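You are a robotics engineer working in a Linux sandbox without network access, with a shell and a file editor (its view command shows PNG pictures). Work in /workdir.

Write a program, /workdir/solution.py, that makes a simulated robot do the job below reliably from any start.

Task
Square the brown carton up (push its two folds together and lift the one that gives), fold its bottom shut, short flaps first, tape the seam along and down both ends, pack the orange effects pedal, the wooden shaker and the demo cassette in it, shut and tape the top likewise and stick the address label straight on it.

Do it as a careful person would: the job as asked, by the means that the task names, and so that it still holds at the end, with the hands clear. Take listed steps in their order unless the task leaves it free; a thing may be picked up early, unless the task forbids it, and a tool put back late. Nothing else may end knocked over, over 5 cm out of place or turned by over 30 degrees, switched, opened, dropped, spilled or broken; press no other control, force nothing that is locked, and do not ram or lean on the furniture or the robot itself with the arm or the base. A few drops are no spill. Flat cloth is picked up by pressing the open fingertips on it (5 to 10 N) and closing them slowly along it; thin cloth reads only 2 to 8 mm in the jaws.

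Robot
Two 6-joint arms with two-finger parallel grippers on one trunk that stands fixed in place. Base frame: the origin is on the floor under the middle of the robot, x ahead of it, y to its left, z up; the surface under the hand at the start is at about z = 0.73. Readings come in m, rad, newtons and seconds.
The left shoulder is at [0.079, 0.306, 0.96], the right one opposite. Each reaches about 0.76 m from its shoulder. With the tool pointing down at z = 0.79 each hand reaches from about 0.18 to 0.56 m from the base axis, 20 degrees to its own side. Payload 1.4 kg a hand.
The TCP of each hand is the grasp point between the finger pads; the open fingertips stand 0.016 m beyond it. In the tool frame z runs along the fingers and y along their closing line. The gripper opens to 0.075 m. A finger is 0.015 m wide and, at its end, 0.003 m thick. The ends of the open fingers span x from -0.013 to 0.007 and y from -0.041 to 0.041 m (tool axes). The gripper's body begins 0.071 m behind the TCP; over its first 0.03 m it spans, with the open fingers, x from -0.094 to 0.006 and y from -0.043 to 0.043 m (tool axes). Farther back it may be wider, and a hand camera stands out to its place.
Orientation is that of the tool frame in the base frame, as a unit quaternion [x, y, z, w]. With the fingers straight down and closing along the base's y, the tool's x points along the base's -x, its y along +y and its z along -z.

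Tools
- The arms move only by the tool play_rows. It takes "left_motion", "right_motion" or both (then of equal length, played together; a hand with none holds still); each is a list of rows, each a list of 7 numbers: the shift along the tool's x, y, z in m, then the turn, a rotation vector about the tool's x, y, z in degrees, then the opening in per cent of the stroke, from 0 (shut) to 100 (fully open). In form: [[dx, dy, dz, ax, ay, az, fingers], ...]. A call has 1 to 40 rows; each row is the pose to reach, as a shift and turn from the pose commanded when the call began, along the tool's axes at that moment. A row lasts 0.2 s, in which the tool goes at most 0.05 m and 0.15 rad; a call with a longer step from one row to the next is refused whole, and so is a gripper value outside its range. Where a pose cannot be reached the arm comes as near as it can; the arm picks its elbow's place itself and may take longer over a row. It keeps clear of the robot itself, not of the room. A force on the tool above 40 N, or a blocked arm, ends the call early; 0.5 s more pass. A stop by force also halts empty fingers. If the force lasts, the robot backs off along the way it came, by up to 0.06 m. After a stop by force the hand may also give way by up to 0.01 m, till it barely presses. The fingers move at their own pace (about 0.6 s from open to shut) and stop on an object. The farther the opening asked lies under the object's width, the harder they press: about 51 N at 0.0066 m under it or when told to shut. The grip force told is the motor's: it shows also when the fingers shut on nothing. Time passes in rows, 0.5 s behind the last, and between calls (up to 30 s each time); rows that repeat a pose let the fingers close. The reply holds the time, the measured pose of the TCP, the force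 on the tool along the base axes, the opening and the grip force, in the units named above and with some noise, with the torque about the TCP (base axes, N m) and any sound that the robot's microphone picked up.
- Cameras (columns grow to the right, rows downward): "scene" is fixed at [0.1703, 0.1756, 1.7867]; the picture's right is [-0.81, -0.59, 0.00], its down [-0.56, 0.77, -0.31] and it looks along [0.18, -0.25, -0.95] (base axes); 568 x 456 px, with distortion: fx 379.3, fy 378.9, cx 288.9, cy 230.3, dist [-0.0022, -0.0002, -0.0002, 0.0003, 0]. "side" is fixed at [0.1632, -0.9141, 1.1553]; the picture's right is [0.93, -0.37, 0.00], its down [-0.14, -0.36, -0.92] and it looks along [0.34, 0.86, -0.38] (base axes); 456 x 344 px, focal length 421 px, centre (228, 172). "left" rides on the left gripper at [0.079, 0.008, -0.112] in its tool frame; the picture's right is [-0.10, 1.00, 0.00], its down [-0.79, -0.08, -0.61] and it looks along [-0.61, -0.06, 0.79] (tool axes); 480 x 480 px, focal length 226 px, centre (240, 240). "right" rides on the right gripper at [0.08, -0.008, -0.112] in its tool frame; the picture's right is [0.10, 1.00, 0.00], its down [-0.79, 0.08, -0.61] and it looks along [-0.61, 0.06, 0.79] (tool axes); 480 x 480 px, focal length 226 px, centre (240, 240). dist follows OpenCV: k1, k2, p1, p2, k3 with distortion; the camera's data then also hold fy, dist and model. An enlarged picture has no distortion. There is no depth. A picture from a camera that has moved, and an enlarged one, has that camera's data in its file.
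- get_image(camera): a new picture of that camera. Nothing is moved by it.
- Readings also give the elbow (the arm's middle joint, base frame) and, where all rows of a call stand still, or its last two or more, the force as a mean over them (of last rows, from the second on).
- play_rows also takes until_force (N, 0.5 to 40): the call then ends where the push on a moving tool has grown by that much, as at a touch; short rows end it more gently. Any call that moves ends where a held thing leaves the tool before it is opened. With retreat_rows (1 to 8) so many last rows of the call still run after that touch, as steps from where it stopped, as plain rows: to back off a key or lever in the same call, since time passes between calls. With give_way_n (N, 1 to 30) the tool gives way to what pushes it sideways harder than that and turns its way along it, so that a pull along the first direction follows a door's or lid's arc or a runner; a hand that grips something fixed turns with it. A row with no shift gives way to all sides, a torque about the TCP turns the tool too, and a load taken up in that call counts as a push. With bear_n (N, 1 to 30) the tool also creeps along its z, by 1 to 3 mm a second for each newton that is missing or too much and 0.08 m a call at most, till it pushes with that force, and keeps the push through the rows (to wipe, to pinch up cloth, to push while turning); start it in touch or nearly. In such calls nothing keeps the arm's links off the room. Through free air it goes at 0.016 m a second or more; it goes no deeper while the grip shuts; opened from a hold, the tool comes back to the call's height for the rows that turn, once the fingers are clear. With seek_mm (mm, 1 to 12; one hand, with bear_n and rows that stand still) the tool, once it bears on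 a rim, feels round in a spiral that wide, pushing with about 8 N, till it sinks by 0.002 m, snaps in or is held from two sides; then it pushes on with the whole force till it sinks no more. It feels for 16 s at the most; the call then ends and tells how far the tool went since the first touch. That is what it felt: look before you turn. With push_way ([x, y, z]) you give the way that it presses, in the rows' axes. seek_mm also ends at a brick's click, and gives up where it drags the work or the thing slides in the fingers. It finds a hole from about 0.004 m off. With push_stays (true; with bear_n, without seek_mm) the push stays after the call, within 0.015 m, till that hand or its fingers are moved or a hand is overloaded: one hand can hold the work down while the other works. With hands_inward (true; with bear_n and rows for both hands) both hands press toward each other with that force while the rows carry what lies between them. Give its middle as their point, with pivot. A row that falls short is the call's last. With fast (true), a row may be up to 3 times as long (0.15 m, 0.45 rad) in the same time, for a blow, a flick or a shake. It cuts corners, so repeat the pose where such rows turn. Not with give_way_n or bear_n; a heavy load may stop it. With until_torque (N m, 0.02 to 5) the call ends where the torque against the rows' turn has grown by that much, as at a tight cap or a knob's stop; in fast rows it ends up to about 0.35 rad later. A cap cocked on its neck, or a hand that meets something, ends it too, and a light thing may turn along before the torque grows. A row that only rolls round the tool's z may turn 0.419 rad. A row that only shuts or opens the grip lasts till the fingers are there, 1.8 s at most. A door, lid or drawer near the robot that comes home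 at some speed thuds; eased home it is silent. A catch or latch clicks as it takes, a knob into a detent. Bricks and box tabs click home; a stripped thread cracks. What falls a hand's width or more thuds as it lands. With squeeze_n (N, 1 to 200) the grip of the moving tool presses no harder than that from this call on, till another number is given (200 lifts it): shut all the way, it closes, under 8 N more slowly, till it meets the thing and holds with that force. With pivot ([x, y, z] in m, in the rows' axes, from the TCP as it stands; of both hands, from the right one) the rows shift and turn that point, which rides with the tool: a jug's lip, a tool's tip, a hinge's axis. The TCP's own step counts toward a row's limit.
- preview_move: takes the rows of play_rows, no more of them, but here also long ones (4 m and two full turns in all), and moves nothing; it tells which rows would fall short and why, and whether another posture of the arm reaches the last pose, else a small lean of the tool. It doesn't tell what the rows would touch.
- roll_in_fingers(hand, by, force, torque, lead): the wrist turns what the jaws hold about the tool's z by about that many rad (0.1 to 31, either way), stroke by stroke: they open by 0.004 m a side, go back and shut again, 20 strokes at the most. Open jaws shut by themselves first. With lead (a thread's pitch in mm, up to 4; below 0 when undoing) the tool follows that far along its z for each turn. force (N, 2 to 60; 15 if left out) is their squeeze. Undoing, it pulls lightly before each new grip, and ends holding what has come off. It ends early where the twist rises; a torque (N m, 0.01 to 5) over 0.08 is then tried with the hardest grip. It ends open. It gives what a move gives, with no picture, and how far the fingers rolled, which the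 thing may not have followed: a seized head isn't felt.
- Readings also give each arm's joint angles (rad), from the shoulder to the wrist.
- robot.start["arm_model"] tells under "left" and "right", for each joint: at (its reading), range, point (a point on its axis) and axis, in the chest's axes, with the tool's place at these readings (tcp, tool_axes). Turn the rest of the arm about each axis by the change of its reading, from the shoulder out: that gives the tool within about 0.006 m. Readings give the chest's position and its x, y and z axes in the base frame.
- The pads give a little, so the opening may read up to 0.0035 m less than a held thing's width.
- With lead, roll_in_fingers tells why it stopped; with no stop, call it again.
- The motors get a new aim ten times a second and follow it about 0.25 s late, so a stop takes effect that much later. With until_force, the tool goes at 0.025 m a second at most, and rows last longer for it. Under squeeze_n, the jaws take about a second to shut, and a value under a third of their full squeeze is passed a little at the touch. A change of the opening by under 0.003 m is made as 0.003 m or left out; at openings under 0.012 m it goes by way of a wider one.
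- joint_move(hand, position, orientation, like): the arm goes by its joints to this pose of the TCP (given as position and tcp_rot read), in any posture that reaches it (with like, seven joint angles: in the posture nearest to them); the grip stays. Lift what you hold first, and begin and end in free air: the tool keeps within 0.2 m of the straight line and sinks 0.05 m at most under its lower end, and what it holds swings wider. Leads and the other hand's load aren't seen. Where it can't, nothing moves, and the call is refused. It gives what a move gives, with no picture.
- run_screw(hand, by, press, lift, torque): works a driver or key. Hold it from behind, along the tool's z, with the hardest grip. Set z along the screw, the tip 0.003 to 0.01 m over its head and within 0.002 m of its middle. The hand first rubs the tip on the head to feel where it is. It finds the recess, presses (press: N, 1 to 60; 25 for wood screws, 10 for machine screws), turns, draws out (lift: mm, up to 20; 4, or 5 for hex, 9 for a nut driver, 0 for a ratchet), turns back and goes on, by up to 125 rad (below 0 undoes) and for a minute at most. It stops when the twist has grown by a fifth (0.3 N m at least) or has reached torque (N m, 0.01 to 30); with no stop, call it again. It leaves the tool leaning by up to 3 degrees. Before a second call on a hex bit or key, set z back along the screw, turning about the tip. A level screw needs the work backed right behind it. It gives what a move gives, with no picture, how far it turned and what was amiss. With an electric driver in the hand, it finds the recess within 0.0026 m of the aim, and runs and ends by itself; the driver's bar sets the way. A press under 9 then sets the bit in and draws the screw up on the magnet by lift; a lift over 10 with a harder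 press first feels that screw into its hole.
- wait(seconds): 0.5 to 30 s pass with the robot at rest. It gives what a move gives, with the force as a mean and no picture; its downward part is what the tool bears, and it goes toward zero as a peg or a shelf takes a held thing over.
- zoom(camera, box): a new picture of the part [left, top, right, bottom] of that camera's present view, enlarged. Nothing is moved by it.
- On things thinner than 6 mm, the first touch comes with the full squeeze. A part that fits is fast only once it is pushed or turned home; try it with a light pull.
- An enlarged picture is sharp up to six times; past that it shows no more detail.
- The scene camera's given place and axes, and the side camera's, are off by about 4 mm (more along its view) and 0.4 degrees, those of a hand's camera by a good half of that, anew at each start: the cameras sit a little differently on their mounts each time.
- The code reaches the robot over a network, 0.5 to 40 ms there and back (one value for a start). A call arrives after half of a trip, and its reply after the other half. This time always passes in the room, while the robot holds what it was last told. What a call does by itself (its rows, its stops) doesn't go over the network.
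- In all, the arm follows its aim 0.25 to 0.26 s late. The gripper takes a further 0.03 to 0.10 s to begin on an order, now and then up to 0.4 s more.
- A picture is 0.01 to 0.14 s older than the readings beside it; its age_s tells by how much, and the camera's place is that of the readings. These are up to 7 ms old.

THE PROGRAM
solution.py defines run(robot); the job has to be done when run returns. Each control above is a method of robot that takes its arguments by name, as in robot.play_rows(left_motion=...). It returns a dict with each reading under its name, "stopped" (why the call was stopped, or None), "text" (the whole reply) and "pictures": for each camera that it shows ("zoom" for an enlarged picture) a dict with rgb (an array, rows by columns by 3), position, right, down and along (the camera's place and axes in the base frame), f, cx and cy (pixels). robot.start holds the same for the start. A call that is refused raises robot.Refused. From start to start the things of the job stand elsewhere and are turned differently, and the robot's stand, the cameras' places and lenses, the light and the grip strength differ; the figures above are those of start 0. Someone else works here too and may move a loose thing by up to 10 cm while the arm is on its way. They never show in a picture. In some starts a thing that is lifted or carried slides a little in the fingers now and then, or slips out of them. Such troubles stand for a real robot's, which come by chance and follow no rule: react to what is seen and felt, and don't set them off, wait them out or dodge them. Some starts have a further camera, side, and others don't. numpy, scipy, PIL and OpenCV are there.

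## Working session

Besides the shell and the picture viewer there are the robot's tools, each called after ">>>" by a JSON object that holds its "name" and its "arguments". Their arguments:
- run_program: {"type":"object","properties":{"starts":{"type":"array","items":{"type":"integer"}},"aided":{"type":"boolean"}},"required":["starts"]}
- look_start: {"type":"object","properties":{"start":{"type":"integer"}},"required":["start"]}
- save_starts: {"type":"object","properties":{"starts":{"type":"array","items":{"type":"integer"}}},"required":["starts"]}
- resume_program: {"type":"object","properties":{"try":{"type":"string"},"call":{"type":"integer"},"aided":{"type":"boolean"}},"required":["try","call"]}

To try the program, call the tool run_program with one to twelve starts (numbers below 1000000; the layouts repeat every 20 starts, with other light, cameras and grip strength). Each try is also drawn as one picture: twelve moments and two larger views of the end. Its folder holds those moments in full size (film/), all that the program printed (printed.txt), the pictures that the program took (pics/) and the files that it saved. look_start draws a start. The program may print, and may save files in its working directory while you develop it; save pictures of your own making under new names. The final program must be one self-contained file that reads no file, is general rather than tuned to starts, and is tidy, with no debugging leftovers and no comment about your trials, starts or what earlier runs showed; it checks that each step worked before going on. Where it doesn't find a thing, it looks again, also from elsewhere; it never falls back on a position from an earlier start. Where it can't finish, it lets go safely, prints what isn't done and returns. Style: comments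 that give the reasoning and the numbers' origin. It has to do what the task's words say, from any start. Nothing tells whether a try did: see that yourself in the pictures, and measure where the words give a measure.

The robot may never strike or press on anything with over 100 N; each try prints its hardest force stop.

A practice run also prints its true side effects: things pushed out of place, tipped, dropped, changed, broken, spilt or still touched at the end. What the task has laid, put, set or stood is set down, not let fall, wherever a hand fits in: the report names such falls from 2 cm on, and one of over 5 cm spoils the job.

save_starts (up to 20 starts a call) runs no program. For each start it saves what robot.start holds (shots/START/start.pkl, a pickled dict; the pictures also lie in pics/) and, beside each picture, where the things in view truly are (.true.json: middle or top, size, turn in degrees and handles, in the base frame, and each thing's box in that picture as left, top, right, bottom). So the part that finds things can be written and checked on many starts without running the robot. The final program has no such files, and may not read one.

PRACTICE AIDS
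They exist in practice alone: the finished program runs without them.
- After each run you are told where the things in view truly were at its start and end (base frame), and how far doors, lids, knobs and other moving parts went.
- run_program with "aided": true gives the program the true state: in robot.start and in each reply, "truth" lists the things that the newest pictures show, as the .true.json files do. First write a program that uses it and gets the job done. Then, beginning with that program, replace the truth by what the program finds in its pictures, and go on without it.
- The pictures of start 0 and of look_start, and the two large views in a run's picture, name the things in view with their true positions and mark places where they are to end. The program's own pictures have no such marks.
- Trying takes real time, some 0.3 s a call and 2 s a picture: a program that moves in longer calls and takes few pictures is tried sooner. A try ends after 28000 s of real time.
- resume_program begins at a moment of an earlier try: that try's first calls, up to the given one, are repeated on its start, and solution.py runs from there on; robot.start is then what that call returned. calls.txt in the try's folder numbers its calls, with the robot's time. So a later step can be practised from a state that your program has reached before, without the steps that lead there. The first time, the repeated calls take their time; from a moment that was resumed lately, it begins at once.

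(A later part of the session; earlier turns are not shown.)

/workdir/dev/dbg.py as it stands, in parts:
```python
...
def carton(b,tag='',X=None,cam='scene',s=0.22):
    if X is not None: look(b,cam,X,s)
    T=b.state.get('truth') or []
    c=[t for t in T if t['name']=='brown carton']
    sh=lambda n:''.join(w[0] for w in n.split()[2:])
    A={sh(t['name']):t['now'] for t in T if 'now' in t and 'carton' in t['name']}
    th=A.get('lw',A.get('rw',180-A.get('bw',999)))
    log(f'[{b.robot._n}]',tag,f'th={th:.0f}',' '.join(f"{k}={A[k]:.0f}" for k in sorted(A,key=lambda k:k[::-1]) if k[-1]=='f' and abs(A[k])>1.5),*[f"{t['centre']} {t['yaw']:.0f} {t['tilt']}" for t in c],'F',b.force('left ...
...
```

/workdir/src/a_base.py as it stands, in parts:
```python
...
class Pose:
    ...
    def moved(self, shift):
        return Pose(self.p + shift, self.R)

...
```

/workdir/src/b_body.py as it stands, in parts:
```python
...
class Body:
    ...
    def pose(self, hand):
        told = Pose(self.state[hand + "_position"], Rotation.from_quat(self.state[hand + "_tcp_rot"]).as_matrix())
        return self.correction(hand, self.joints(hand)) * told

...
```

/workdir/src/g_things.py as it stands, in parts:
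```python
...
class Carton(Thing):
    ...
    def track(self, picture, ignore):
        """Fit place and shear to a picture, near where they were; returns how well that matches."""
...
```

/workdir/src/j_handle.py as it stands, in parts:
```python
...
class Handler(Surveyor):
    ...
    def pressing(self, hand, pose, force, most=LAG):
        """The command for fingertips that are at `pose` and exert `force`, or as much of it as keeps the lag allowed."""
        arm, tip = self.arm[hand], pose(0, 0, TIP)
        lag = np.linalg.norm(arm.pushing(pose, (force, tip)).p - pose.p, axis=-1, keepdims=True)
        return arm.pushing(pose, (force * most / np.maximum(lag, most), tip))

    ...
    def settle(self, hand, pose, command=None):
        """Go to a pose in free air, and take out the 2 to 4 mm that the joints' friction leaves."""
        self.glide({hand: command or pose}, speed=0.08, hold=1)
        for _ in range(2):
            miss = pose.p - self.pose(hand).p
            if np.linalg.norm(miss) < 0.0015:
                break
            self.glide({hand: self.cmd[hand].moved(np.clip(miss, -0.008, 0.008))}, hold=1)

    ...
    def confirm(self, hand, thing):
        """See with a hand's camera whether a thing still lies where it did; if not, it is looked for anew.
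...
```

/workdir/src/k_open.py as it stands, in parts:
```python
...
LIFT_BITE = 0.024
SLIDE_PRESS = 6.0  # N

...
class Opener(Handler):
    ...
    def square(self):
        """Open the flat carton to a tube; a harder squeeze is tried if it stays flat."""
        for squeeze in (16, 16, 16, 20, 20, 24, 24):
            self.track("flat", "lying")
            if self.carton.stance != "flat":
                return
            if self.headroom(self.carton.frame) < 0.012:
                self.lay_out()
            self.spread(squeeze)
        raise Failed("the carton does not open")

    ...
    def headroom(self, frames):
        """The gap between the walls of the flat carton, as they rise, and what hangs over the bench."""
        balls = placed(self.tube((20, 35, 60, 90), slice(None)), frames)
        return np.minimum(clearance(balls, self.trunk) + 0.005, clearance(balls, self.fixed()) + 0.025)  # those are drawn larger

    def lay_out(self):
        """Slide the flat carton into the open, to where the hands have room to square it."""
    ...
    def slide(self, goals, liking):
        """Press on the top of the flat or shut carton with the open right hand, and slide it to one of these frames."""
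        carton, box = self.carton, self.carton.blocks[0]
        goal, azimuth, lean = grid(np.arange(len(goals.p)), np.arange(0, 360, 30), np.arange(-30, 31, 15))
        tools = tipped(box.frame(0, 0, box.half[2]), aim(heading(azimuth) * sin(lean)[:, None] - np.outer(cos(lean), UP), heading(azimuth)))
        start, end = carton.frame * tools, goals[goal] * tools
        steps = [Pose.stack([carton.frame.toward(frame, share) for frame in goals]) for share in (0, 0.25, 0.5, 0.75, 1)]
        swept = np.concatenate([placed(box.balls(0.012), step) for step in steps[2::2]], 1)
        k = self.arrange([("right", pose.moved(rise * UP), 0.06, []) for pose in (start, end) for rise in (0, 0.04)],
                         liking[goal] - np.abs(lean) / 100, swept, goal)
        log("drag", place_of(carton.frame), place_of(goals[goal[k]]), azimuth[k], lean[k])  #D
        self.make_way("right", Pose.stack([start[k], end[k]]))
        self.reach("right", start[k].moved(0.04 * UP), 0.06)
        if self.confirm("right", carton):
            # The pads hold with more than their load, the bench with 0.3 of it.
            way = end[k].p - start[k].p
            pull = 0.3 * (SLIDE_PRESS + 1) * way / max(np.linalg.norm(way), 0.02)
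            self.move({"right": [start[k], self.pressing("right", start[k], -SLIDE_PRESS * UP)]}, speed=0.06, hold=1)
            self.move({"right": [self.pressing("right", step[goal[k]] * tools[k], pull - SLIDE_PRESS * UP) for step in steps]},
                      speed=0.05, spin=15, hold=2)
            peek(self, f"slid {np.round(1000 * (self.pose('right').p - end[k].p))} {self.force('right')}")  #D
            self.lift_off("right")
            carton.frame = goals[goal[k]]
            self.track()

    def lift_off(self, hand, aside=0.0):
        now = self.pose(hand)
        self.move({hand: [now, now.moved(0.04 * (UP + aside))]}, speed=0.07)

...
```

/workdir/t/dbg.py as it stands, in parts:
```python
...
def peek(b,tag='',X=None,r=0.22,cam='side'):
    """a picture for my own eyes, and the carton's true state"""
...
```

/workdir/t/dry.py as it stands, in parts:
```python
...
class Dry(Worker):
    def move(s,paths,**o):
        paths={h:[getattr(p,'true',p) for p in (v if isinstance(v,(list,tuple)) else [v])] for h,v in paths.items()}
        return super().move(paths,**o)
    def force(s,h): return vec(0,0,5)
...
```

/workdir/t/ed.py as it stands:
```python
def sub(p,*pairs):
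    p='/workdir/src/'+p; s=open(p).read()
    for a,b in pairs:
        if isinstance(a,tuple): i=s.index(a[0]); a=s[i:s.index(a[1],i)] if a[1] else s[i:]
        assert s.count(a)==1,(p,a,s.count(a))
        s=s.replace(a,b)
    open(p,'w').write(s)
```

>>> {"name": "run_program", "arguments": {"starts": [11,16,13,6], "aided": true}}

```text
start 11: the program ran to its end; ended at 557 s after 301 calls; force stops 0; side effects: none; picture: runs/101_start11/film.png
truly, at the start (base frame, m): brown carton middle [0.322, -0.175, 0.732], turned -111.0 degrees; orange effects pedal middle [0.229, 0.046, 0.749], turned 14.0 degrees; brown carton inside top [0.28, -0.159, 0.808], turned -111.0 degrees; wooden shaker middle [0.363, 0.065, 0.748], turned 113.0 degrees; demo cassette middle [0.503, -0.174, 0.765], turned -85.0 degrees; address label middle [0.483, 0.016, 0.805], turned -101.0 degrees; brown carton left wall middle [0.333, -0.147, 0.738], turned to 2.0 degrees (shut 90.0, open 0.0); brown carton back wall middle [0.268, -0.315, 0.741], turned to 178.0 degrees (shut 90.0, open 0.0); brown carton front top flap middle [0.405, -0.206, 0.732], turned to 0.0 degrees (shut 90.0, open 0.0); brown carton left top flap middle [0.412, -0.177, 0.738], turned to 0.0 degrees (shut 90.0, open 0.0); brown carton back top flap middle [0.351, -0.346, 0.741], turned to 0.0 degrees (shut 90.0, open 0.0); brown carton front bottom flap middle [0.239, -0.143, 0.732], turned to 0.0 degrees (shut 90.0, open 0.0); brown carton left bottom flap middle [0.253, -0.116, 0.738], turned to 0.0 degrees (shut 90.0, open 0.0); brown carton right wall middle [0.258, -0.343, 0.734], turned to 2.0 degrees (shut 90.0, open 0.0); brown carton back bottom flap middle [0.185,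 -0.283, 0.741], turned to 0.0 degrees (shut 90.0, open 0.0); brown carton right top flap middle [0.337, -0.373, 0.734], turned to -0.0 degrees (shut 90.0, open 0.0)
truly, at the end (base frame, m): brown carton middle [0.363, -0.281, 0.732], turned -114.0 degrees; orange effects pedal middle [0.229, 0.046, 0.749], turned 14.0 degrees; brown carton inside top [0.323, -0.262, 0.808], turned -114.0 degrees; wooden shaker middle [0.363, 0.065, 0.748], turned 113.0 degrees; demo cassette middle [0.299, 0.116, 0.765], turned 165.0 degrees; address label middle [0.483, 0.016, 0.805], turned -101.0 degrees; woofer middle [0.265, 0.365, 0.759], turned -90.0 degrees; woofer ring middle [0.265, 0.245, 0.735], turned -90.0 degrees; brown carton back bottom flap middle [0.225, -0.374, 0.785], turned to 2.3 degrees (shut 90.0, open 0.0); brown carton right bottom flap middle [0.214, -0.407, 0.757], turned to -1.0 degrees (shut 90.0, open 0.0); brown carton back wall middle [0.306, -0.41, 0.786], turned to 160.3 degrees (shut 90.0, open 0.0); plywood frame middle [0.44, 0.385, 0.742], turned 0.0 degrees; grey baffle middle [0.44, 0.238, 0.741], turned 0.0 degrees; brown carton right wall middle [0.292, -0.442, 0.757], turned to 19.7 degrees (shut 90.0, open 0.0); brown carton back top flap middle [0.387, -0.446, 0.786], turned to 0.1 degrees (shut 90.0, open 0.0); brown carton right top flap middle [0.37, -0.476, 0.757], turned to 0.3 degrees (shut 90.0, open 0.0)
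truly, parts that move: brown carton left wall turns from 90 (shut) to 0 (open) degrees: 2 at the start, 2 to 58.9 on the way, 19.7 at the end; brown carton back wall turns from 90 (shut) to 0 (open) degrees: 178 at the start, 121.1 to 178 on the way, 160.3 at the end; brown carton front top flap turns from 90 (shut) to 0 (open) degrees: 0 at the start, 0 to 0.5 on the way, 0.5 at the end; brown carton left top flap turns from 90 (shut) to 0 (open) degrees: 0 at the start, -0.1 to 0.8 on the way, 0.7 at the end; brown carton back top flap turns from 90 (shut) to 0 (open) degrees: 0 at the start, 0 to 0.4 on the way, 0.1 at the end; brown carton front bottom flap turns from 90 (shut) to 0 (open) degrees: 0 at the start, 0 to 13.3 on the way, 1.1 at the end; brown carton left bottom flap turns from 90 (shut) to 0 (open) degrees: 0 at the start, -11.2 to 0 on the way, -1.1 at the end; brown carton right wall turns from 90 (shut) to 0 (open) degrees: 2 at the start, 2 to 58.9 on the way, 19.7 at the end

start 16: the program ran to its end; ended at 367 s after 202 calls; force stops 0; side effects: none; picture: runs/101_start16/film.png
truly, at the start (base frame, m): brown carton middle [0.292, -0.272, 0.732], turned -58.0 degrees; orange effects pedal middle [0.363, 0.024, 0.749], turned 142.0 degrees; brown carton inside top [0.254, -0.296, 0.808], turned -58.0 degrees; wooden shaker middle [0.2, 0.025, 0.748], turned 0.0 degrees; demo cassette middle [0.511, -0.192, 0.765], turned -98.0 degrees; address label middle [0.468, -0.037, 0.805], turned -97.0 degrees; woofer middle [0.265, 0.315, 0.759], turned -90.0 degrees; brass thumb nut middle [0.3, 0.413, 0.737], turned -90.0 degrees; brass thumb nut middle [0.245, 0.413, 0.737], turned -90.0 degrees; plywood frame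 middle [0.44, 0.335, 0.742], turned 0.0 degrees; woofer ring middle [0.265, 0.195, 0.735], turned -90.0 degrees; speaker back panel middle [0.42, 0.515, 0.788], turned -90.0 degrees; brown carton left wall middle [0.276, -0.247, 0.738], turned to 2.0 degrees (shut 90.0, open 0.0); brown carton left bottom flap middle [0.204, -0.291, 0.738], turned to 0.0 degrees (shut 90.0, open 0.0); brown carton front bottom flap middle [0.216, -0.319, 0.732], turned to 0.0 degrees (shut 90.0, open 0.0); grey baffle middle [0.44, 0.188, 0.741], turned 0.0 degrees
truly, at the end (base frame, m): brown carton middle [0.293, -0.272, 0.856], turned -65.0 degrees; orange effects pedal middle [0.363, 0.024, 0.749], turned 142.0 degrees; brown carton inside top [0.363, -0.24, 0.901], turned -65.0 degrees; wooden shaker middle [0.2, 0.025, 0.748], turned 0.0 degrees; demo cassette middle [0.278, 0.038, 0.765], turned -121.0 degrees; address label middle [0.468, -0.037, 0.805], turned -97.0 degrees; brown carton front bottom flap middle [0.294, -0.272, 0.945], turned to 1.1 degrees (shut 90.0, open 0.0); brown carton right bottom flap middle [0.409, -0.342, 0.941], turned to -0.0 degrees (shut 90.0, open 0.0); brown carton right wall middle [0.41, -0.342, 0.856], turned to 85.8 degrees (shut 90.0, open 0.0); brown carton left bottom flap middle [0.321, -0.149, 0.941], turned to 1.5 degrees (shut 90.0, open 0.0); brown carton back bottom flap middle [0.438, -0.218, 0.945], turned to -0.7 degrees (shut 90.0, open 0.0); woofer middle [0.265, 0.315, 0.759], turned -90.0 degrees; brown carton front top flap middle [0.294, -0.272, 0.768], turned to 1.2 degrees (shut 90.0, open 0.0); brown carton left wall middle [0.321, -0.148, 0.856], turned to 85.8 degrees (shut 90.0, open 0.0); brown carton back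 wall middle [0.437, -0.218, 0.856], turned to 94.2 degrees (shut 90.0, open 0.0); brown carton right top flap middle [0.409, -0.342, 0.772], turned to 0.1 degrees (shut 90.0, open 0.0)
truly, parts that move: brown carton left wall turns from 90 (shut) to 0 (open) degrees: 2 at the start, 2 to 135 on the way, 85.8 at the end; brown carton left bottom flap turns from 90 (shut) to 0 (open) degrees: 0 at the start, 0 to 14.2 on the way, 1.5 at the end; brown carton front bottom flap turns from 90 (shut) to 0 (open) degrees: 0 at the start, 0 to 1.2 on the way, 1.1 at the end; brown carton left top flap turns from 90 (shut) to 0 (open) degrees: 0 at the start, 0 to 4.6 on the way, 0.9 at the end; brown carton front top flap turns from 90 (shut) to 0 (open) degrees: 0 at the start, 0 to 1.2 on the way, 1.2 at the end; brown carton back wall turns from 90 (shut) to 0 (open) degrees: 178 at the start, 45 to 178 on the way, 94.2 at the end; brown carton back bottom flap turns from 90 (shut) to 0 (open) degrees: 0 at the start, -6.4 to 0.1 on the way, -0.7 at the end; brown carton right bottom flap turns from 90 (shut) to 0 (open) degrees: -0 at the start, -0 to -0 on the way, -0 at the end

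start 13: the program ran to its end; ended at 270 s after 157 calls; force stops 0; side effects: none; picture: runs/101_start13/film.png
truly, at the start (base frame, m): brown carton middle [0.274, -0.117, 0.732], turned -71.0 degrees; orange effects pedal middle [0.52, -0.047, 0.749], turned -163.0 degrees; brown carton inside top [0.231, -0.131, 0.808], turned -71.0 degrees; wooden shaker middle [0.259, 0.141, 0.748], turned 177.0 degrees; demo cassette middle [0.518, -0.237, 0.765], turned -68.0 degrees; address label middle [0.455, 0.132, 0.805], turned -78.0 degrees; brown carton back wall middle [0.322, -0.258, 0.741], turned to 178.0 degrees (shut 90.0, open 0.0); brown carton right wall middle [0.332, -0.287, 0.734], turned to 2.0 degrees (shut 90.0, open 0.0); brown carton back top flap middle [0.406, -0.23, 0.741], turned to 0.0 degrees (shut 90.0, open 0.0); brown carton right top flap middle [0.412, -0.259, 0.734], turned to -0.0 degrees (shut 90.0, open 0.0); brown carton back bottom flap middle [0.238, -0.287, 0.741], turned to 0.0 degrees (shut 90.0, open 0.0); brown carton right bottom flap middle [0.252, -0.314, 0.734], turned to -0.0 degrees (shut 90.0, open 0.0); red tape gun middle [0.397, -0.5, 0.759], turned 0.0 degrees; brown carton left top flap middle [0.344, -0.061, 0.738], turned to 0.0 degrees (shut 90.0, open 0.0); brown carton left wall middle [0.264, -0.088, 0.738], turned to 2.0 degrees (shut 90.0, open 0.0); brown carton front top flap middle [0.358, -0.088, 0.732], turned to 0.0 degrees (shut 90.0, open 0.0)
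truly, at the end (base frame, m): brown carton middle [0.34, -0.229, 0.856], turned -59.0 degrees; orange effects pedal middle [0.52, -0.047, 0.749], turned -163.0 degrees; brown carton inside top [0.405, -0.189, 0.901], turned -59.0 degrees; wooden shaker middle [0.259, 0.141, 0.748], turned 177.0 degrees; demo cassette middle [0.341, 0.101, 0.765], turned 150.0 degrees; address label middle [0.455, 0.132, 0.805], turned -78.0 degrees; brown carton front bottom flap middle [0.34, -0.229, 0.945], turned to 0.1 degrees (shut 90.0, open 0.0); brown carton right bottom flap middle [0.464, -0.287, 0.941], turned to 0.0 degrees (shut 90.0, open 0.0); woofer ring middle [0.265, 0.295, 0.735], turned -90.0 degrees; woofer middle [0.265, 0.415, 0.759], turned -90.0 degrees; brown carton right wall middle [0.464, -0.287, 0.856], turned to 84.3 degrees (shut 90.0, open 0.0); brown carton left bottom flap middle [0.354, -0.105, 0.941], turned to 1.2 degrees (shut 90.0, open 0.0); grey baffle middle [0.44, 0.288, 0.741], turned 0.0 degrees; brown carton back bottom flap middle [0.478, -0.162, 0.945], turned to -0.7 degrees (shut 90.0, open 0.0); brown carton front top flap middle [0.34, -0.228, 0.768], turned to 1.3 degrees (shut 90.0, open 0.0); plywood frame middle [0.44, 0.435, 0.742], turned 0.0 degrees
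truly, parts that move: brown carton back wall turns from 90 (shut) to 0 (open) degrees: 178 at the start, 45 to 178 on the way, 95.7 at the end; brown carton right wall turns from 90 (shut) to 0 (open) degrees: 2 at the start, 2 to 135 on the way, 84.3 at the end; brown carton back top flap turns from 90 (shut) to 0 (open) degrees: 0 at the start, 0 to 3.3 on the way, 1.4 at the end; brown carton right top flap turns from 90 (shut) to 0 (open) degrees: -0 at the start, -0 to -0 on the way, 0 at the end; brown carton back bottom flap turns from 90 (shut) to 0 (open) degrees: 0 at the start, -2.7 to 0 on the way, -0.7 at the end; brown carton right bottom flap turns from 90 (shut) to 0 (open) degrees: -0 at the start, -0 to -0 on the way, 0 at the end; brown carton left top flap turns from 90 (shut) to 0 (open) degrees: 0 at the start, 0 to 3.3 on the way, 0.7 at the end; brown carton left wall turns from 90 (shut) to 0 (open) degrees: 2 at the start, 2 to 135 on the way, 84.3 at the end

start 6: the program ran to its end; ended at 274 s after 154 calls; force stops 0; side effects: none; picture: runs/101_start6/film.png
truly, at the start (base frame, m): brown carton middle [0.387, -0.152, 0.732], turned -118.0 degrees; orange effects pedal middle [0.282, 0.041, 0.749], turned -116.0 degrees; brown carton inside top [0.347, -0.131, 0.808], turned -118.0 degrees; wooden shaker middle [0.301, 0.171, 0.748], turned 129.0 degrees; demo cassette middle [0.56, -0.266, 0.765], turned -91.0 degrees; address label middle [0.473, 0.094, 0.805], turned -119.0 degrees; brown carton back wall middle [0.317, -0.284, 0.741], turned to 178.0 degrees (shut 90.0, open 0.0); brown carton back top flap middle [0.396, -0.326, 0.741], turned to 0.0 degrees (shut 90.0, open 0.0); brown carton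 back bottom flap middle [0.238, -0.243, 0.741], turned to 0.0 degrees (shut 90.0, open 0.0); brown carton front top flap middle [0.465, -0.193, 0.732], turned to 0.0 degrees (shut 90.0, open 0.0); brown carton left wall middle [0.401, -0.125, 0.738], turned to 2.0 degrees (shut 90.0, open 0.0); brown carton left top flap middle [0.476, -0.164, 0.738], turned to 0.0 degrees (shut 90.0, open 0.0); brown carton front bottom flap middle [0.308, -0.11, 0.732], turned to 0.0 degrees (shut 90.0, open 0.0); brown carton left bottom flap middle [0.325, -0.085, 0.738], turned to 0.0 degrees (shut 90.0, open 0.0); red tape gun middle [0.432, -0.489, 0.759], turned 20.0 degrees; label feeder middle [0.496, 0.081, 0.767], turned -119.0 degrees
truly, at the end (base frame, m): brown carton middle [0.312, -0.244, 0.856], turned -61.0 degrees; orange effects pedal middle [0.282, 0.041, 0.749], turned -116.0 degrees; brown carton inside top [0.379, -0.206, 0.901], turned -61.0 degrees; wooden shaker middle [0.301, 0.171, 0.748], turned 129.0 degrees; demo cassette middle [0.476, -0.583, 0.765], turned -120.0 degrees; address label middle [0.473, 0.094, 0.805], turned -119.0 degrees; brown carton front bottom flap middle [0.312, -0.243, 0.945], turned to 0.3 degrees (shut 90.0, open 0.0); brown carton right bottom flap middle [0.435, -0.307, 0.941], turned to -0.0 degrees (shut 90.0, open 0.0); brown carton right wall middle [0.435, -0.307, 0.856], turned to 83.2 degrees (shut 90.0, open 0.0); brown carton left bottom flap middle [0.331, -0.121, 0.941], turned to -0.0 degrees (shut 90.0, open 0.0); brown carton back bottom flap middle [0.454, -0.184, 0.945], turned to -0.5 degrees (shut 90.0, open 0.0); woofer ring middle [0.315, 0.295, 0.735], turned -90.0 degrees; brown carton front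 top flap middle [0.313, -0.243, 0.768], turned to 1.2 degrees (shut 90.0, open 0.0); woofer middle [0.315, 0.415, 0.759], turned -90.0 degrees; brown carton left wall middle [0.331, -0.121, 0.856], turned to 83.2 degrees (shut 90.0, open 0.0); brown carton back wall middle [0.454, -0.184, 0.856], turned to 96.8 degrees (shut 90.0, open 0.0)
truly, parts that move: brown carton back wall turns from 90 (shut) to 0 (open) degrees: 178 at the start, 45 to 178 on the way, 96.8 at the end; brown carton back top flap turns from 90 (shut) to 0 (open) degrees: 0 at the start, 0 to 0.5 on the way, 0.5 at the end; brown carton back bottom flap turns from 90 (shut) to 0 (open) degrees: 0 at the start, -4.4 to 0 on the way, -0.5 at the end; brown carton front top flap turns from 90 (shut) to 0 (open) degrees: 0 at the start, 0 to 1.2 on the way, 1.2 at the end; brown carton left wall turns from 90 (shut) to 0 (open) degrees: 2 at the start, 2 to 135 on the way, 83.2 at the end; brown carton left top flap turns from 90 (shut) to 0 (open) degrees: 0 at the start, 0 to 0 on the way, -0 at the end; brown carton front bottom flap turns from 90 (shut) to 0 (open) degrees: 0 at the start, 0 to 0.3 on the way, 0.3 at the end; brown carton left bottom flap turns from 90 (shut) to 0 (open) degrees: 0 at the start, 0 to 0 on the way, -0 at the end
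```

```bash
cd /workdir; for s in 11 16 13 6; do echo == $s; grep -E "drag|slid|spread|shift|TROUBLE|Failed|Cramped|MARK|track|40 th|peek 40" runs/101_start$s/log.txt | cut -c1-190 | head -24; done
```

```text
== 11
MARK survey call 66 t=93 real 84 MB 204
[67 t=93] track 1.0 [   0.322   -0.174 -110.978] 88 [0. 0. 0. 0.] | true th=2  [0.322, -0.175, 0.732] -111 0 
shift tape gun right 4.16 [ 0.4101 -0.5162 19.8151] [  0.52  -0.54 -90.  ]
shift cassette right 3.43 [ 0.5023 -0.1733 95.6626] [  0.3    0.12 -15.  ]
drag [   0.3219   -0.1745 -110.9779] [   0.3619   -0.3145 -110.9779] 0 0
[105 t=182] peek slid [-1. -0. -5.] [-0.3  0.5  0.6] th=2  
[108 t=186] track 1.0 [   0.317   -0.206 -105.424] 88 [0. 0. 0. 0.] | true th=2  [0.318, -0.206, 0.732] -105 0 
spread -0.022 [ 1.   0.6 -1. ] [ 1.   0.3 -1. ] 0.06 0.08 0
[125 t=218] peek 40 th=21 bbf=8 fbf=5 lbf=-3 rbf=-6 
[129 t=224] track 1.0 [   0.317   -0.206 -104.961] 88 [0. 0. 0. 0.] | true th=5  [0.317, -0.206, 0.732] -105 0 
drag [   0.3175   -0.2064 -104.9615] [   0.3575   -0.2864 -104.9615] 0 0
[134 t=244] track 1.0 [   0.317   -0.207 -104.898] 88 [0. 0. 0. 0.] | true th=5  [0.317, -0.206, 0.732] -105 0 
spread -0.022 [ 1.   0.6 -1. ] [ 1.   0.3 -1. ] 0.06 0.08 0
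[151 t=272] peek 40 th=15 bbf=14 fbf=12 lbf=-10 rbf=-12 
[155 t=278] track 0.99 [   0.317   -0.213 -103.33 ] 88 [0. 0. 0. 0.] | true th=8  [0.316, -0.212, 0.732] -104 0 
drag [   0.3167   -0.213  -103.3305] [   0.3567   -0.293  -103.3305] 0 0
[160 t=297] track 0.99 [   0.317   -0.212 -103.599] 88 [0. 0. 0. 0.] | true th=8  [0.316, -0.212, 0.732] -104 0 
spread -0.022 [ 1.   0.6 -1. ] [ 1.   0.3 -1. ] 0.09 0.08 0
[177 t=326] peek 40 th=16 bbf=16 fbf=13 lbf=-11 rbf=-13 
[181 t=333] track 0.99 [   0.312   -0.22  -101.217] 88 [0. 0. 0. 0.] | true th=8 bbf=2 [0.312, -0.218, 0.732] -102 0 
drag [   0.3124   -0.22   -101.2173] [   0.3524   -0.28   -101.2173] 0 0
[186 t=351] track 0.99 [   0.312   -0.22  -101.224] 88 [0. 0. 0. 0.] | true th=8 bbf=2 [0.312, -0.218, 0.732] -102 0 
spread 0.004 [ 0.7  0.6 -1. ] [ 1.   0.3 -1. ] 0.06 0.08 -12
[208 t=388] peek 40 th=4  
== 16
MARK survey call 71 t=98 real 91 MB 202
[72 t=98] track 0.99 [  0.292  -0.272 -58.339] 88 [0. 0. 0. 0.] | true th=-819  [0.292, -0.272, 0.732] -58 0 
shift tape gun right 2.14 [ 0.3697 -0.5767  8.6033] [ 0.44 -0.68  0.  ]
shift cassette right 3.52 [ 0.5098 -0.1925 83.2096] [ 0.28  0.04 60.  ]
drag [  0.2919  -0.2725 -58.3391] [  0.3119  -0.2725 -82.3391] 150 0
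[117 t=186] peek slid [-3.  1. -3.] [0.7 0.3 4.1] th=2  [0.288, -0.279, 0.732] -63 0
[120 t=191] track 0.99 [  0.287  -0.279 -63.149] 88 [0. 0. 0. 0.] | true th=2  [0.288, -0.279, 0.732] -63 0 
spread -0.022 [ 0.4 -0.5 -1. ] [ 0.7  0.9 -1. ] 0.03 0.08 0
[140 t=228] peek 40 th=2  [0.29, -0.265, 0.754] -66 12
[145 t=240] track 0.99 [  0.297  -0.269 -66.297] 88 [0. 0. 0. 0.] | true th=2  [0.298, -0.269, 0.732] -66 0 
drag [  0.2973  -0.2689 -66.2966] [  0.3173  -0.2689 -90.2966] 180 0
[150 t=260] track 0.99 [  0.297  -0.269 -66.178] 88 [0. 0. 0. 0.] | true th=2  [0.298, -0.269, 0.732] -66 0 
spread 0.03 [ 0.7 -0.5 -1. ] [ 0.7  0.9 -1. ] 0.09 0.04 0
[169 t=297] peek 40 th=39  [0.298, -0.264, 0.732] -69 0
[189 t=334] track 0.94 [  0.389  -0.328 -68.978] 90 [0. 0. 0. 0.] | true th=88 lbf=2 [0.387, -0.326, 0.732] -69 0 err [ 2. -2. -0.] 0.0
MARK square call 190 t=335 real 219 MB 296
[201 t=366] track 0.94 [  0.366  -0.246 -64.876] 84 [0. 0. 0. 0.] | true th=86  [0.293, -0.272, 0.856] -65 90 err [0. 0. 1.] 0.1
MARK stand call 202 t=367 real 28 MB 296
== 13
MARK survey call 65 t=85 real 79 MB 200
[66 t=85] track 1.0 [  0.272  -0.122 -71.154] 88 [0. 0. 0. 0.] | true th=-819  [0.274, -0.117, 0.732] -71 0 
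shift tape gun right 3.79 [ 0.396  -0.5036 -0.9586] [  0.58  -0.54 -90.  ]
shift cassette right 3.34 [  0.516   -0.2429 113.0212] [  0.34   0.1  -30.  ]
drag [  0.2719  -0.1223 -71.1539] [  0.3519  -0.2023 -83.1539] 0 0
[106 t=165] peek slid [-3. -1. -3.] [-1.   0.6  0.8] th=2  [0.3, -0.156, 0.733] -68 1
[109 t=170] track 1.0 [  0.298  -0.162 -67.683] 88 [0. 0. 0. 0.] | true th=2  [0.3, -0.156, 0.732] -68 0 
spread 0.004 [ 0.7 -0.5 -1. ] [ 1.   0.6 -1. ] 0.09 0.04 0
[126 t=204] peek 40 th=44  [0.303, -0.156, 0.732] -70 0
[145 t=237] track 0.99 [  0.378  -0.23  -78.755] 89 [0. 0. 0. 0.] | true th=87  [0.378, -0.222, 0.732] -79 0 err [-0. -8. -0.] 0.2
MARK square call 146 t=238 real 148 MB 291
[156 t=268] track 0.96 [  0.409  -0.202 -58.404] 84 [0. 0. 0. 0.] | true th=84  [0.34, -0.229, 0.856] -59 90 err [-1. -5.  1.] 0.6
MARK stand call 157 t=270 real 27 MB 291
== 6
MARK survey call 65 t=93 real 82 MB 204
[66 t=93] track 0.99 [   0.387   -0.151 -117.671] 88 [0. 0. 0. 0.] | true th=2  [0.387, -0.152, 0.732] -118 0 
shift cassette right 3.27 [ 0.5603 -0.2643 89.2314] [ 0.48 -0.58 60.  ]
shift tape gun right 4.06 [ 0.433  -0.4861 19.3404] [  0.58  -0.5  -90.  ]
drag [   0.3873   -0.1507 -117.6708] [  0.3473  -0.1307 -93.6708] 210 -30
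[105 t=173] track 0.99 [   0.387   -0.15  -117.72 ] 88 [0. 0. 0. 0.] | true th=2  [0.387, -0.152, 0.732] -118 0 
spread 0.004 [ 0.4  0.6 -1. ] [ 1.  -0.5 -1. ] 0.03 0.0 0
[123 t=206] peek 40 th=39  [0.389, -0.152, 0.732] -116 0
[142 t=238] track 0.99 [   0.371   -0.197 -115.761] 95 [0. 0. 0. 0.] | true th=88  [0.378, -0.182, 0.732] -116 0 err [ -7. -15.  -0.] 0.2
MARK square call 143 t=239 real 140 MB 294
[153 t=272] track 0.98 [  0.384  -0.213 -60.876] 83 [0. 0. 0. 0.] | true th=83  [0.312, -0.244, 0.856] -61 90 err [1. 2. 1.] 0.1
MARK stand call 154 t=274 real 29 MB 294
```

View /workdir/runs/101_start11/film.png

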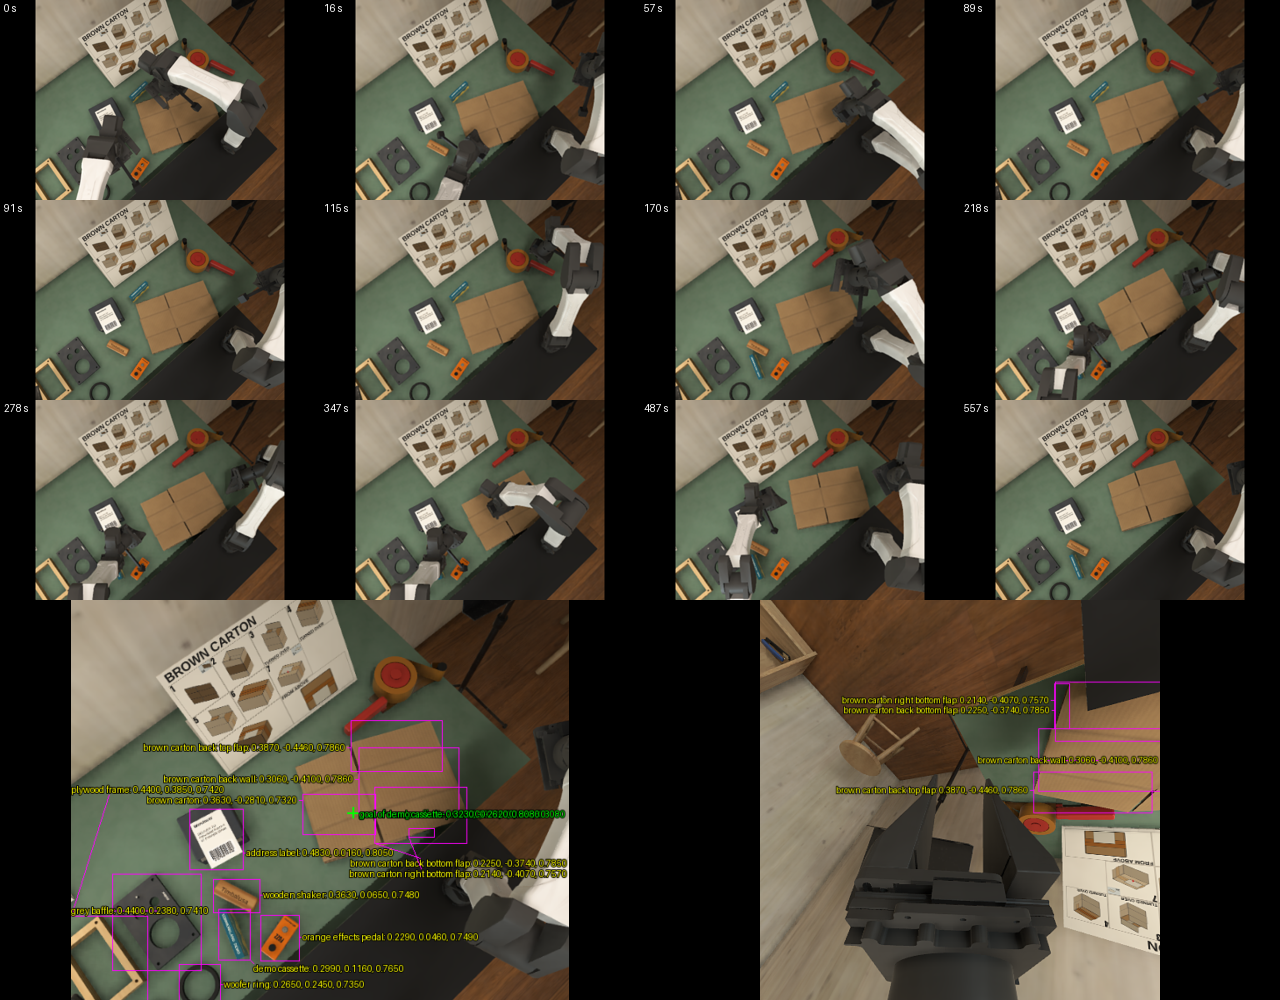

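```bash
cd /workdir/t; cat > e1.py <<'EOT'
from ed import sub
sub('k_open.py',
 (('        if self.confirm("right", carton):\n            # The pads','    def lift_off'),'''        sink = 0.0
        for _ in range(4):
            self.move({"right": [start[k]] * (not sink) + [self.pressing("right", start[k].moved(-sink * UP), -SLIDE_PRESS * UP)]}, speed=0.05, hold=2)
            if self.force("right")[2] > SLIDE_PRESS - 2:
                break
            sink = max(start[k].p[2] - self.pose("right").p[2], sink) + 0.002
        # The pads hold with more than their load, the bench with 0.3 of it.
        way = end[k].p - start[k].p
        push = 0.3 * SLIDE_PRESS * way / max(np.linalg.norm(way), 0.02) - SLIDE_PRESS * UP
        self.move({"right": [self.pressing("right", (step[goal[k]] * tools[k]).moved(-sink * UP), push) for step in steps]},
                  speed=0.05, spin=15, hold=2)
        peek(self, f"slid {sink:.4f} {np.round(1000 * (self.pose('right').p - end[k].p))} {self.force('right')}")  #D
        self.lift_off("right")
        carton.frame = goals[goal[k]]
        self.track()

'''),
 ('SLIDE_PRESS = 6.0  # N','SLIDE_PRESS = 9.0  # N on a carton that is slid; the joints\' friction may take 3 of them'),
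 ('liking[goal] - np.abs(lean) / 100, swept','liking[goal] - np.abs(np.abs(lean) - 15) / 100, swept'),
 ('''            if self.headroom(self.carton.frame) < 0.012:
                self.lay_out()
''','''            for _ in range(2):
                if self.headroom(self.carton.frame) < 0.008:
                    self.lay_out()
'''))
EOT
python3 e1.py; cat ../runs/101_start11/marks.txt ../runs/101_start16/marks.txt ../runs/101_start13/marks.txt ../runs/101_start6/marks.txt | grep survey
```

```text
survey 66 92.70_1.7145_0.7283
survey 71 98.00_1.8048_0.5016
survey 65 84.80_1.7531_0.6846
survey 65 92.70_1.6640_0.6573
```

>>> {"name": "resume_program", "arguments": {"try": "101_start11", "call": 66, "aided": true}}

```text
start 11: the program ran to its end; ended at 289 s after 90 calls; force stops 0; side effects: none; picture: runs/102_start11/film.png
truly, at the start (base frame, m): brown carton middle [0.322, -0.175, 0.732], turned -111.0 degrees; orange effects pedal middle [0.229, 0.046, 0.749], turned 14.0 degrees; brown carton inside top [0.28, -0.159, 0.808], turned -111.0 degrees; wooden shaker middle [0.363, 0.065, 0.748], turned 113.0 degrees; demo cassette middle [0.503, -0.174, 0.765], turned -85.0 degrees; address label middle [0.483, 0.016, 0.805], turned -101.0 degrees; brown carton left wall middle [0.333, -0.147, 0.738], turned to 2.0 degrees (shut 90.0, open 0.0); brown carton back wall middle [0.268, -0.315, 0.741], turned to 178.0 degrees (shut 90.0, open 0.0); brown carton front top flap middle [0.405, -0.206, 0.732], turned to 0.0 degrees (shut 90.0, open 0.0); brown carton left top flap middle [0.412, -0.177, 0.738], turned to 0.0 degrees (shut 90.0, open 0.0); brown carton back top flap middle [0.351, -0.346, 0.741], turned to 0.0 degrees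 (shut 90.0, open 0.0); brown carton front bottom flap middle [0.239, -0.143, 0.732], turned to 0.0 degrees (shut 90.0, open 0.0); brown carton left bottom flap middle [0.253, -0.116, 0.738], turned to 0.0 degrees (shut 90.0, open 0.0); brown carton right wall middle [0.258, -0.343, 0.734], turned to 2.0 degrees (shut 90.0, open 0.0); brown carton back bottom flap middle [0.185, -0.283, 0.741], turned to 0.0 degrees (shut 90.0, open 0.0); brown carton right top flap middle [0.337, -0.373, 0.734], turned to -0.0 degrees (shut 90.0, open 0.0)
truly, at the end (base frame, m): brown carton middle [0.324, -0.213, 0.856], turned -69.0 degrees; orange effects pedal middle [0.229, 0.046, 0.749], turned 14.0 degrees; brown carton inside top [0.396, -0.186, 0.901], turned -69.0 degrees; wooden shaker middle [0.363, 0.065, 0.748], turned 113.0 degrees; demo cassette middle [0.3, 0.114, 0.765], turned 165.0 degrees; address label middle [0.483, 0.016, 0.805], turned -101.0 degrees; brown carton front bottom flap middle [0.324, -0.213, 0.945], turned to 0.1 degrees (shut 90.0, open 0.0); brown carton right bottom flap middle [0.437, -0.296, 0.941], turned to -0.0 degrees (shut 90.0, open 0.0); brown carton right wall middle [0.437, -0.296, 0.856], turned to 81.3 degrees (shut 90.0, open 0.0); woofer middle [0.265, 0.365, 0.759], turned -90.0 degrees; brown carton back bottom flap middle [0.475, -0.179, 0.945], turned to -1.2 degrees (shut 90.0, open 0.0); woofer ring middle [0.265, 0.245, 0.735], turned -90.0 degrees; brown carton left bottom flap middle [0.361, -0.096, 0.941], turned to 0.0 degrees (shut 90.0, open 0.0); brown carton front top flap middle [0.325, -0.213, 0.768], turned to 1.4 degrees (shut 90.0, open 0.0); brown carton right top flap middle [0.437, -0.296, 0.772],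 turned to -0.0 degrees (shut 90.0, open 0.0); brown carton back wall middle [0.474, -0.179, 0.856], turned to 98.7 degrees (shut 90.0, open 0.0)
truly, parts that move: brown carton left wall turns from 90 (shut) to 0 (open) degrees: 2 at the start, 2 to 135 on the way, 81.3 at the end; brown carton back wall turns from 90 (shut) to 0 (open) degrees: 178 at the start, 45 to 178 on the way, 98.7 at the end; brown carton front top flap turns from 90 (shut) to 0 (open) degrees: 0 at the start, 0 to 1.4 on the way, 1.4 at the end; brown carton left top flap turns from 90 (shut) to 0 (open) degrees: 0 at the start, 0 to 0 on the way, 0 at the end; brown carton back top flap turns from 90 (shut) to 0 (open) degrees: 0 at the start, 0 to 0.6 on the way, 0.6 at the end; brown carton front bottom flap turns from 90 (shut) to 0 (open) degrees: 0 at the start, 0 to 0.1 on the way, 0.1 at the end; brown carton left bottom flap turns from 90 (shut) to 0 (open) degrees: 0 at the start, 0 to 0 on the way, 0 at the end; brown carton right wall turns from 90 (shut) to 0 (open) degrees: 2 at the start, 2 to 135 on the way, 81.3 at the end
```

>>> {"name": "resume_program", "arguments": {"try": "101_start16", "call": 71, "aided": true}}

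```text
start 16: the program ran to its end; ended at 885 s after 320 calls; force stops 0; side effects: none; picture: runs/103_start16/film.png
truly, at the start (base frame, m): brown carton middle [0.292, -0.272, 0.732], turned -58.0 degrees; orange effects pedal middle [0.363, 0.024, 0.749], turned 142.0 degrees; brown carton inside top [0.254, -0.296, 0.808], turned -58.0 degrees; wooden shaker middle [0.2, 0.025, 0.748], turned 0.0 degrees; demo cassette middle [0.511, -0.192, 0.765], turned -98.0 degrees; address label middle [0.468, -0.037, 0.805], turned -97.0 degrees; woofer middle [0.265, 0.315, 0.759], turned -90.0 degrees; brass thumb nut middle [0.3, 0.413, 0.737], turned -90.0 degrees; brass thumb nut middle [0.245, 0.413, 0.737], turned -90.0 degrees; plywood frame middle [0.44, 0.335, 0.742], turned 0.0 degrees; woofer ring middle [0.265, 0.195, 0.735], turned -90.0 degrees; speaker back panel middle [0.42, 0.515, 0.788], turned -90.0 degrees; brown carton left wall middle [0.276, -0.247, 0.738], turned to 2.0 degrees (shut 90.0, open 0.0); brown carton left bottom flap middle [0.204, -0.291, 0.738], turned to 0.0 degrees (shut 90.0, open 0.0); brown carton front bottom flap middle [0.216, -0.319, 0.732], turned to 0.0 degrees (shut 90.0, open 0.0); grey baffle middle [0.44, 0.188, 0.741], turned 0.0 degrees
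truly, at the end (base frame, m): brown carton middle [0.374, -0.281, 0.732], turned -89.0 degrees; orange effects pedal middle [0.363, 0.024, 0.749], turned 142.0 degrees; brown carton inside top [0.329, -0.281, 0.808], turned -89.0 degrees; wooden shaker middle [0.2, 0.025, 0.748], turned 0.0 degrees; demo cassette middle [0.279, 0.038, 0.765], turned -120.0 degrees; address label middle [0.468, -0.037, 0.805], turned -97.0 degrees; brown carton back bottom flap middle [0.287, -0.424, 0.784], turned to 0.1 degrees (shut 90.0, open 0.0); brass thumb nut middle [0.3, 0.413, 0.737], turned -90.0 degrees; woofer middle [0.265, 0.315, 0.759], turned -90.0 degrees; plywood frame middle [0.44, 0.335, 0.742], turned 0.0 degrees; brass thumb nut middle [0.245, 0.413, 0.737], turned -90.0 degrees; speaker back panel middle [0.42, 0.515, 0.788], turned -90.0 degrees; brown carton right bottom flap middle [0.291, -0.458, 0.757], turned to 0.7 degrees (shut 90.0, open 0.0); brown carton back wall middle [0.375, -0.423, 0.784], turned to 161.1 degrees (shut 90.0, open 0.0); oak parts strip middle [0.275, 0.585, 0.736], turned -90.0 degrees; brown carton right wall middle [0.376, -0.457, 0.756], turned to 18.9 degrees (shut 90.0, open 0.0)
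truly, parts that move: brown carton left wall turns from 90 (shut) to 0 (open) degrees: 2 at the start, 2 to 62.6 on the way, 18.9 at the end; brown carton left bottom flap turns from 90 (shut) to 0 (open) degrees: 0 at the start, 0 to 0.6 on the way, 0.6 at the end; brown carton front bottom flap turns from 90 (shut) to 0 (open) degrees: 0 at the start, 0 to 0.1 on the way, 0.1 at the end; brown carton left top flap turns from 90 (shut) to 0 (open) degrees: 0 at the start, 0 to 0 on the way, 0 at the end; brown carton front top flap turns from 90 (shut) to 0 (open) degrees: 0 at the start, 0 to 0.6 on the way, 0.6 at the end; brown carton back wall turns from 90 (shut) to 0 (open) degrees: 178 at the start, 117.4 to 178 on the way, 161.1 at the end; brown carton back bottom flap turns from 90 (shut) to 0 (open) degrees: 0 at the start, 0 to 0.1 on the way, 0.1 at the end; brown carton right bottom flap turns from 90 (shut) to 0 (open) degrees: -0 at the start, -0 to 0.8 on the way, 0.7 at the end
```

```bash
cd /workdir; for d in runs/10[23]_*; do echo == $d; grep -E "drag|slid|spread|shift|TROUBLE|Failed|Cramped|MARK|track|40 th|peek 40" $d/log.txt | cut -c1-190 | head -24; done
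```

```text
== runs/102_start11
[67 t=93] track 1.0 [   0.322   -0.174 -110.964] 88 [0. 0. 0. 0.] | true th=2  [0.322, -0.175, 0.732] -111 0 
shift tape gun right 4.16 [ 0.4101 -0.5162 19.8151] [  0.52  -0.54 -90.  ]
shift cassette right 3.43 [ 0.5023 -0.1733 95.6626] [  0.3    0.12 -15.  ]
drag [   0.3219   -0.1745 -110.9643] [   0.3619   -0.3145 -110.9643] 0 -15
[105 t=184] peek slid 0.0048 [ 2.  5. -4.] [-1.2  4.2  9.6] th=2  [0.37, -0.303, 0.732] -111 0
[108 t=190] track 0.99 [   0.37    -0.302 -110.795] 88 [0. 0. 0. 0.] | true th=2  [0.37, -0.303, 0.732] -111 0 
spread 0.004 [ 1.   0.6 -1. ] [ 1.   0.3 -1. ] 0.0 0.0 0
[127 t=225] peek 40 th=44  [0.371, -0.302, 0.732] -111 0
[144 t=253] track 1.0 [   0.37    -0.303 -110.6  ] 84 [0. 0. 0. 0.] | true th=83  [0.371, -0.303, 0.732] -111 0 err [-1.  0. -0.] 0.4
MARK square call 145 t=255 real 137 MB 239
[155 t=288] track 0.98 [  0.399  -0.196 -68.837] 81 [0. 0. 0. 0.] | true th=81  [0.324, -0.213, 0.856] -69 90 err [0. 1. 1.] 0.2
MARK stand call 156 t=289 real 30 MB 239
== runs/103_start16
[72 t=98] track 0.99 [  0.292  -0.273 -58.38 ] 88 [0. 0. 0. 0.] | true th=-819  [0.292, -0.272, 0.732] -58 0 
TROUBLE e "/workdir/src/q_job.py", line 69, in attempt
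    raise Cramped("there is no room for the hands")
a_base.Cramped: there is no room for the hands
[77 t=127] track 0.99 [  0.292  -0.273 -58.292] 88 [0. 0. 0. 0.] | true th=-819  [0.292, -0.272, 0.732] -58 0 
shift tape gun right 2.13 [ 0.3697 -0.5767  8.6033] [ 0.44 -0.68  0.  ]
shift cassette right 3.52 [ 0.5098 -0.1925 83.2096] [ 0.28  0.04 60.  ]
drag [  0.2917  -0.2727 -58.2919] [  0.3117  -0.2727 -82.2919] 150 15
[120 t=210] peek slid 0.0000 [ 5. -6. -2.] [ 3.  -0.2  8. ] th=2  [0.289, -0.264, 0.732] -59 0
[123 t=215] track 0.99 [  0.288  -0.263 -59.323] 88 [0. 0. 0. 0.] | true th=2  [0.289, -0.264, 0.732] -59 0 
[124 t=215] track 0.99 [  0.288  -0.264 -59.394] 88 [0. 0. 0. 0.] | true th=2  [0.289, -0.264, 0.732] -59 0 
drag [  0.2882  -0.2635 -59.3943] [  0.3282  -0.2635 -83.3943] 150 15
[128 t=239] peek slid 0.0000 [-1.  0. -2.] [-0.2  0.6  5.2] th=2  [0.299, -0.265, 0.732] -64 0
[131 t=243] track 0.99 [  0.298  -0.264 -64.178] 88 [0. 0. 0. 0.] | true th=2  [0.299, -0.265, 0.732] -64 0 
drag [  0.2983  -0.2641 -64.1776] [  0.3183  -0.2641 -88.1776] 150 15
[135 t=262] peek slid 0.0000 [ 4. -8. -2.] [ 2.4 -0.8 10.4] th=2  [0.299, -0.265, 0.732] -64 0
[138 t=267] track 0.99 [  0.299  -0.265 -64.184] 88 [0. 0. 0. 0.] | true th=2  [0.299, -0.265, 0.732] -64 0 
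spread 0.004 [ 0.7 -0.5 -1. ] [ 0.7  0.9 -1. ] 0.09 0.04 0
[159 t=306] peek 40 th=2  [0.297, -0.262, 0.756] -65 13
[164 t=316] track 0.99 [  0.298  -0.264 -64.376] 88 [0. 0. 0. 0.] | true th=2  [0.299, -0.264, 0.732] -65 0 
drag [  0.2981  -0.264  -64.3761] [  0.3181  -0.264  -88.3761] 150 15
[169 t=340] peek slid 0.0000 [ 5. -9. -1.] [ 2.5 -1.2  8.8] th=2  [0.299, -0.264, 0.732] -65 0
[172 t=344] track 0.99 [  0.298  -0.264 -64.463] 88 [0. 0. 0. 0.] | true th=2  [0.299, -0.264, 0.732] -65 0 
drag [  0.2981  -0.2643 -64.463 ] [  0.3181  -0.2643 -88.463 ] 150 15
```

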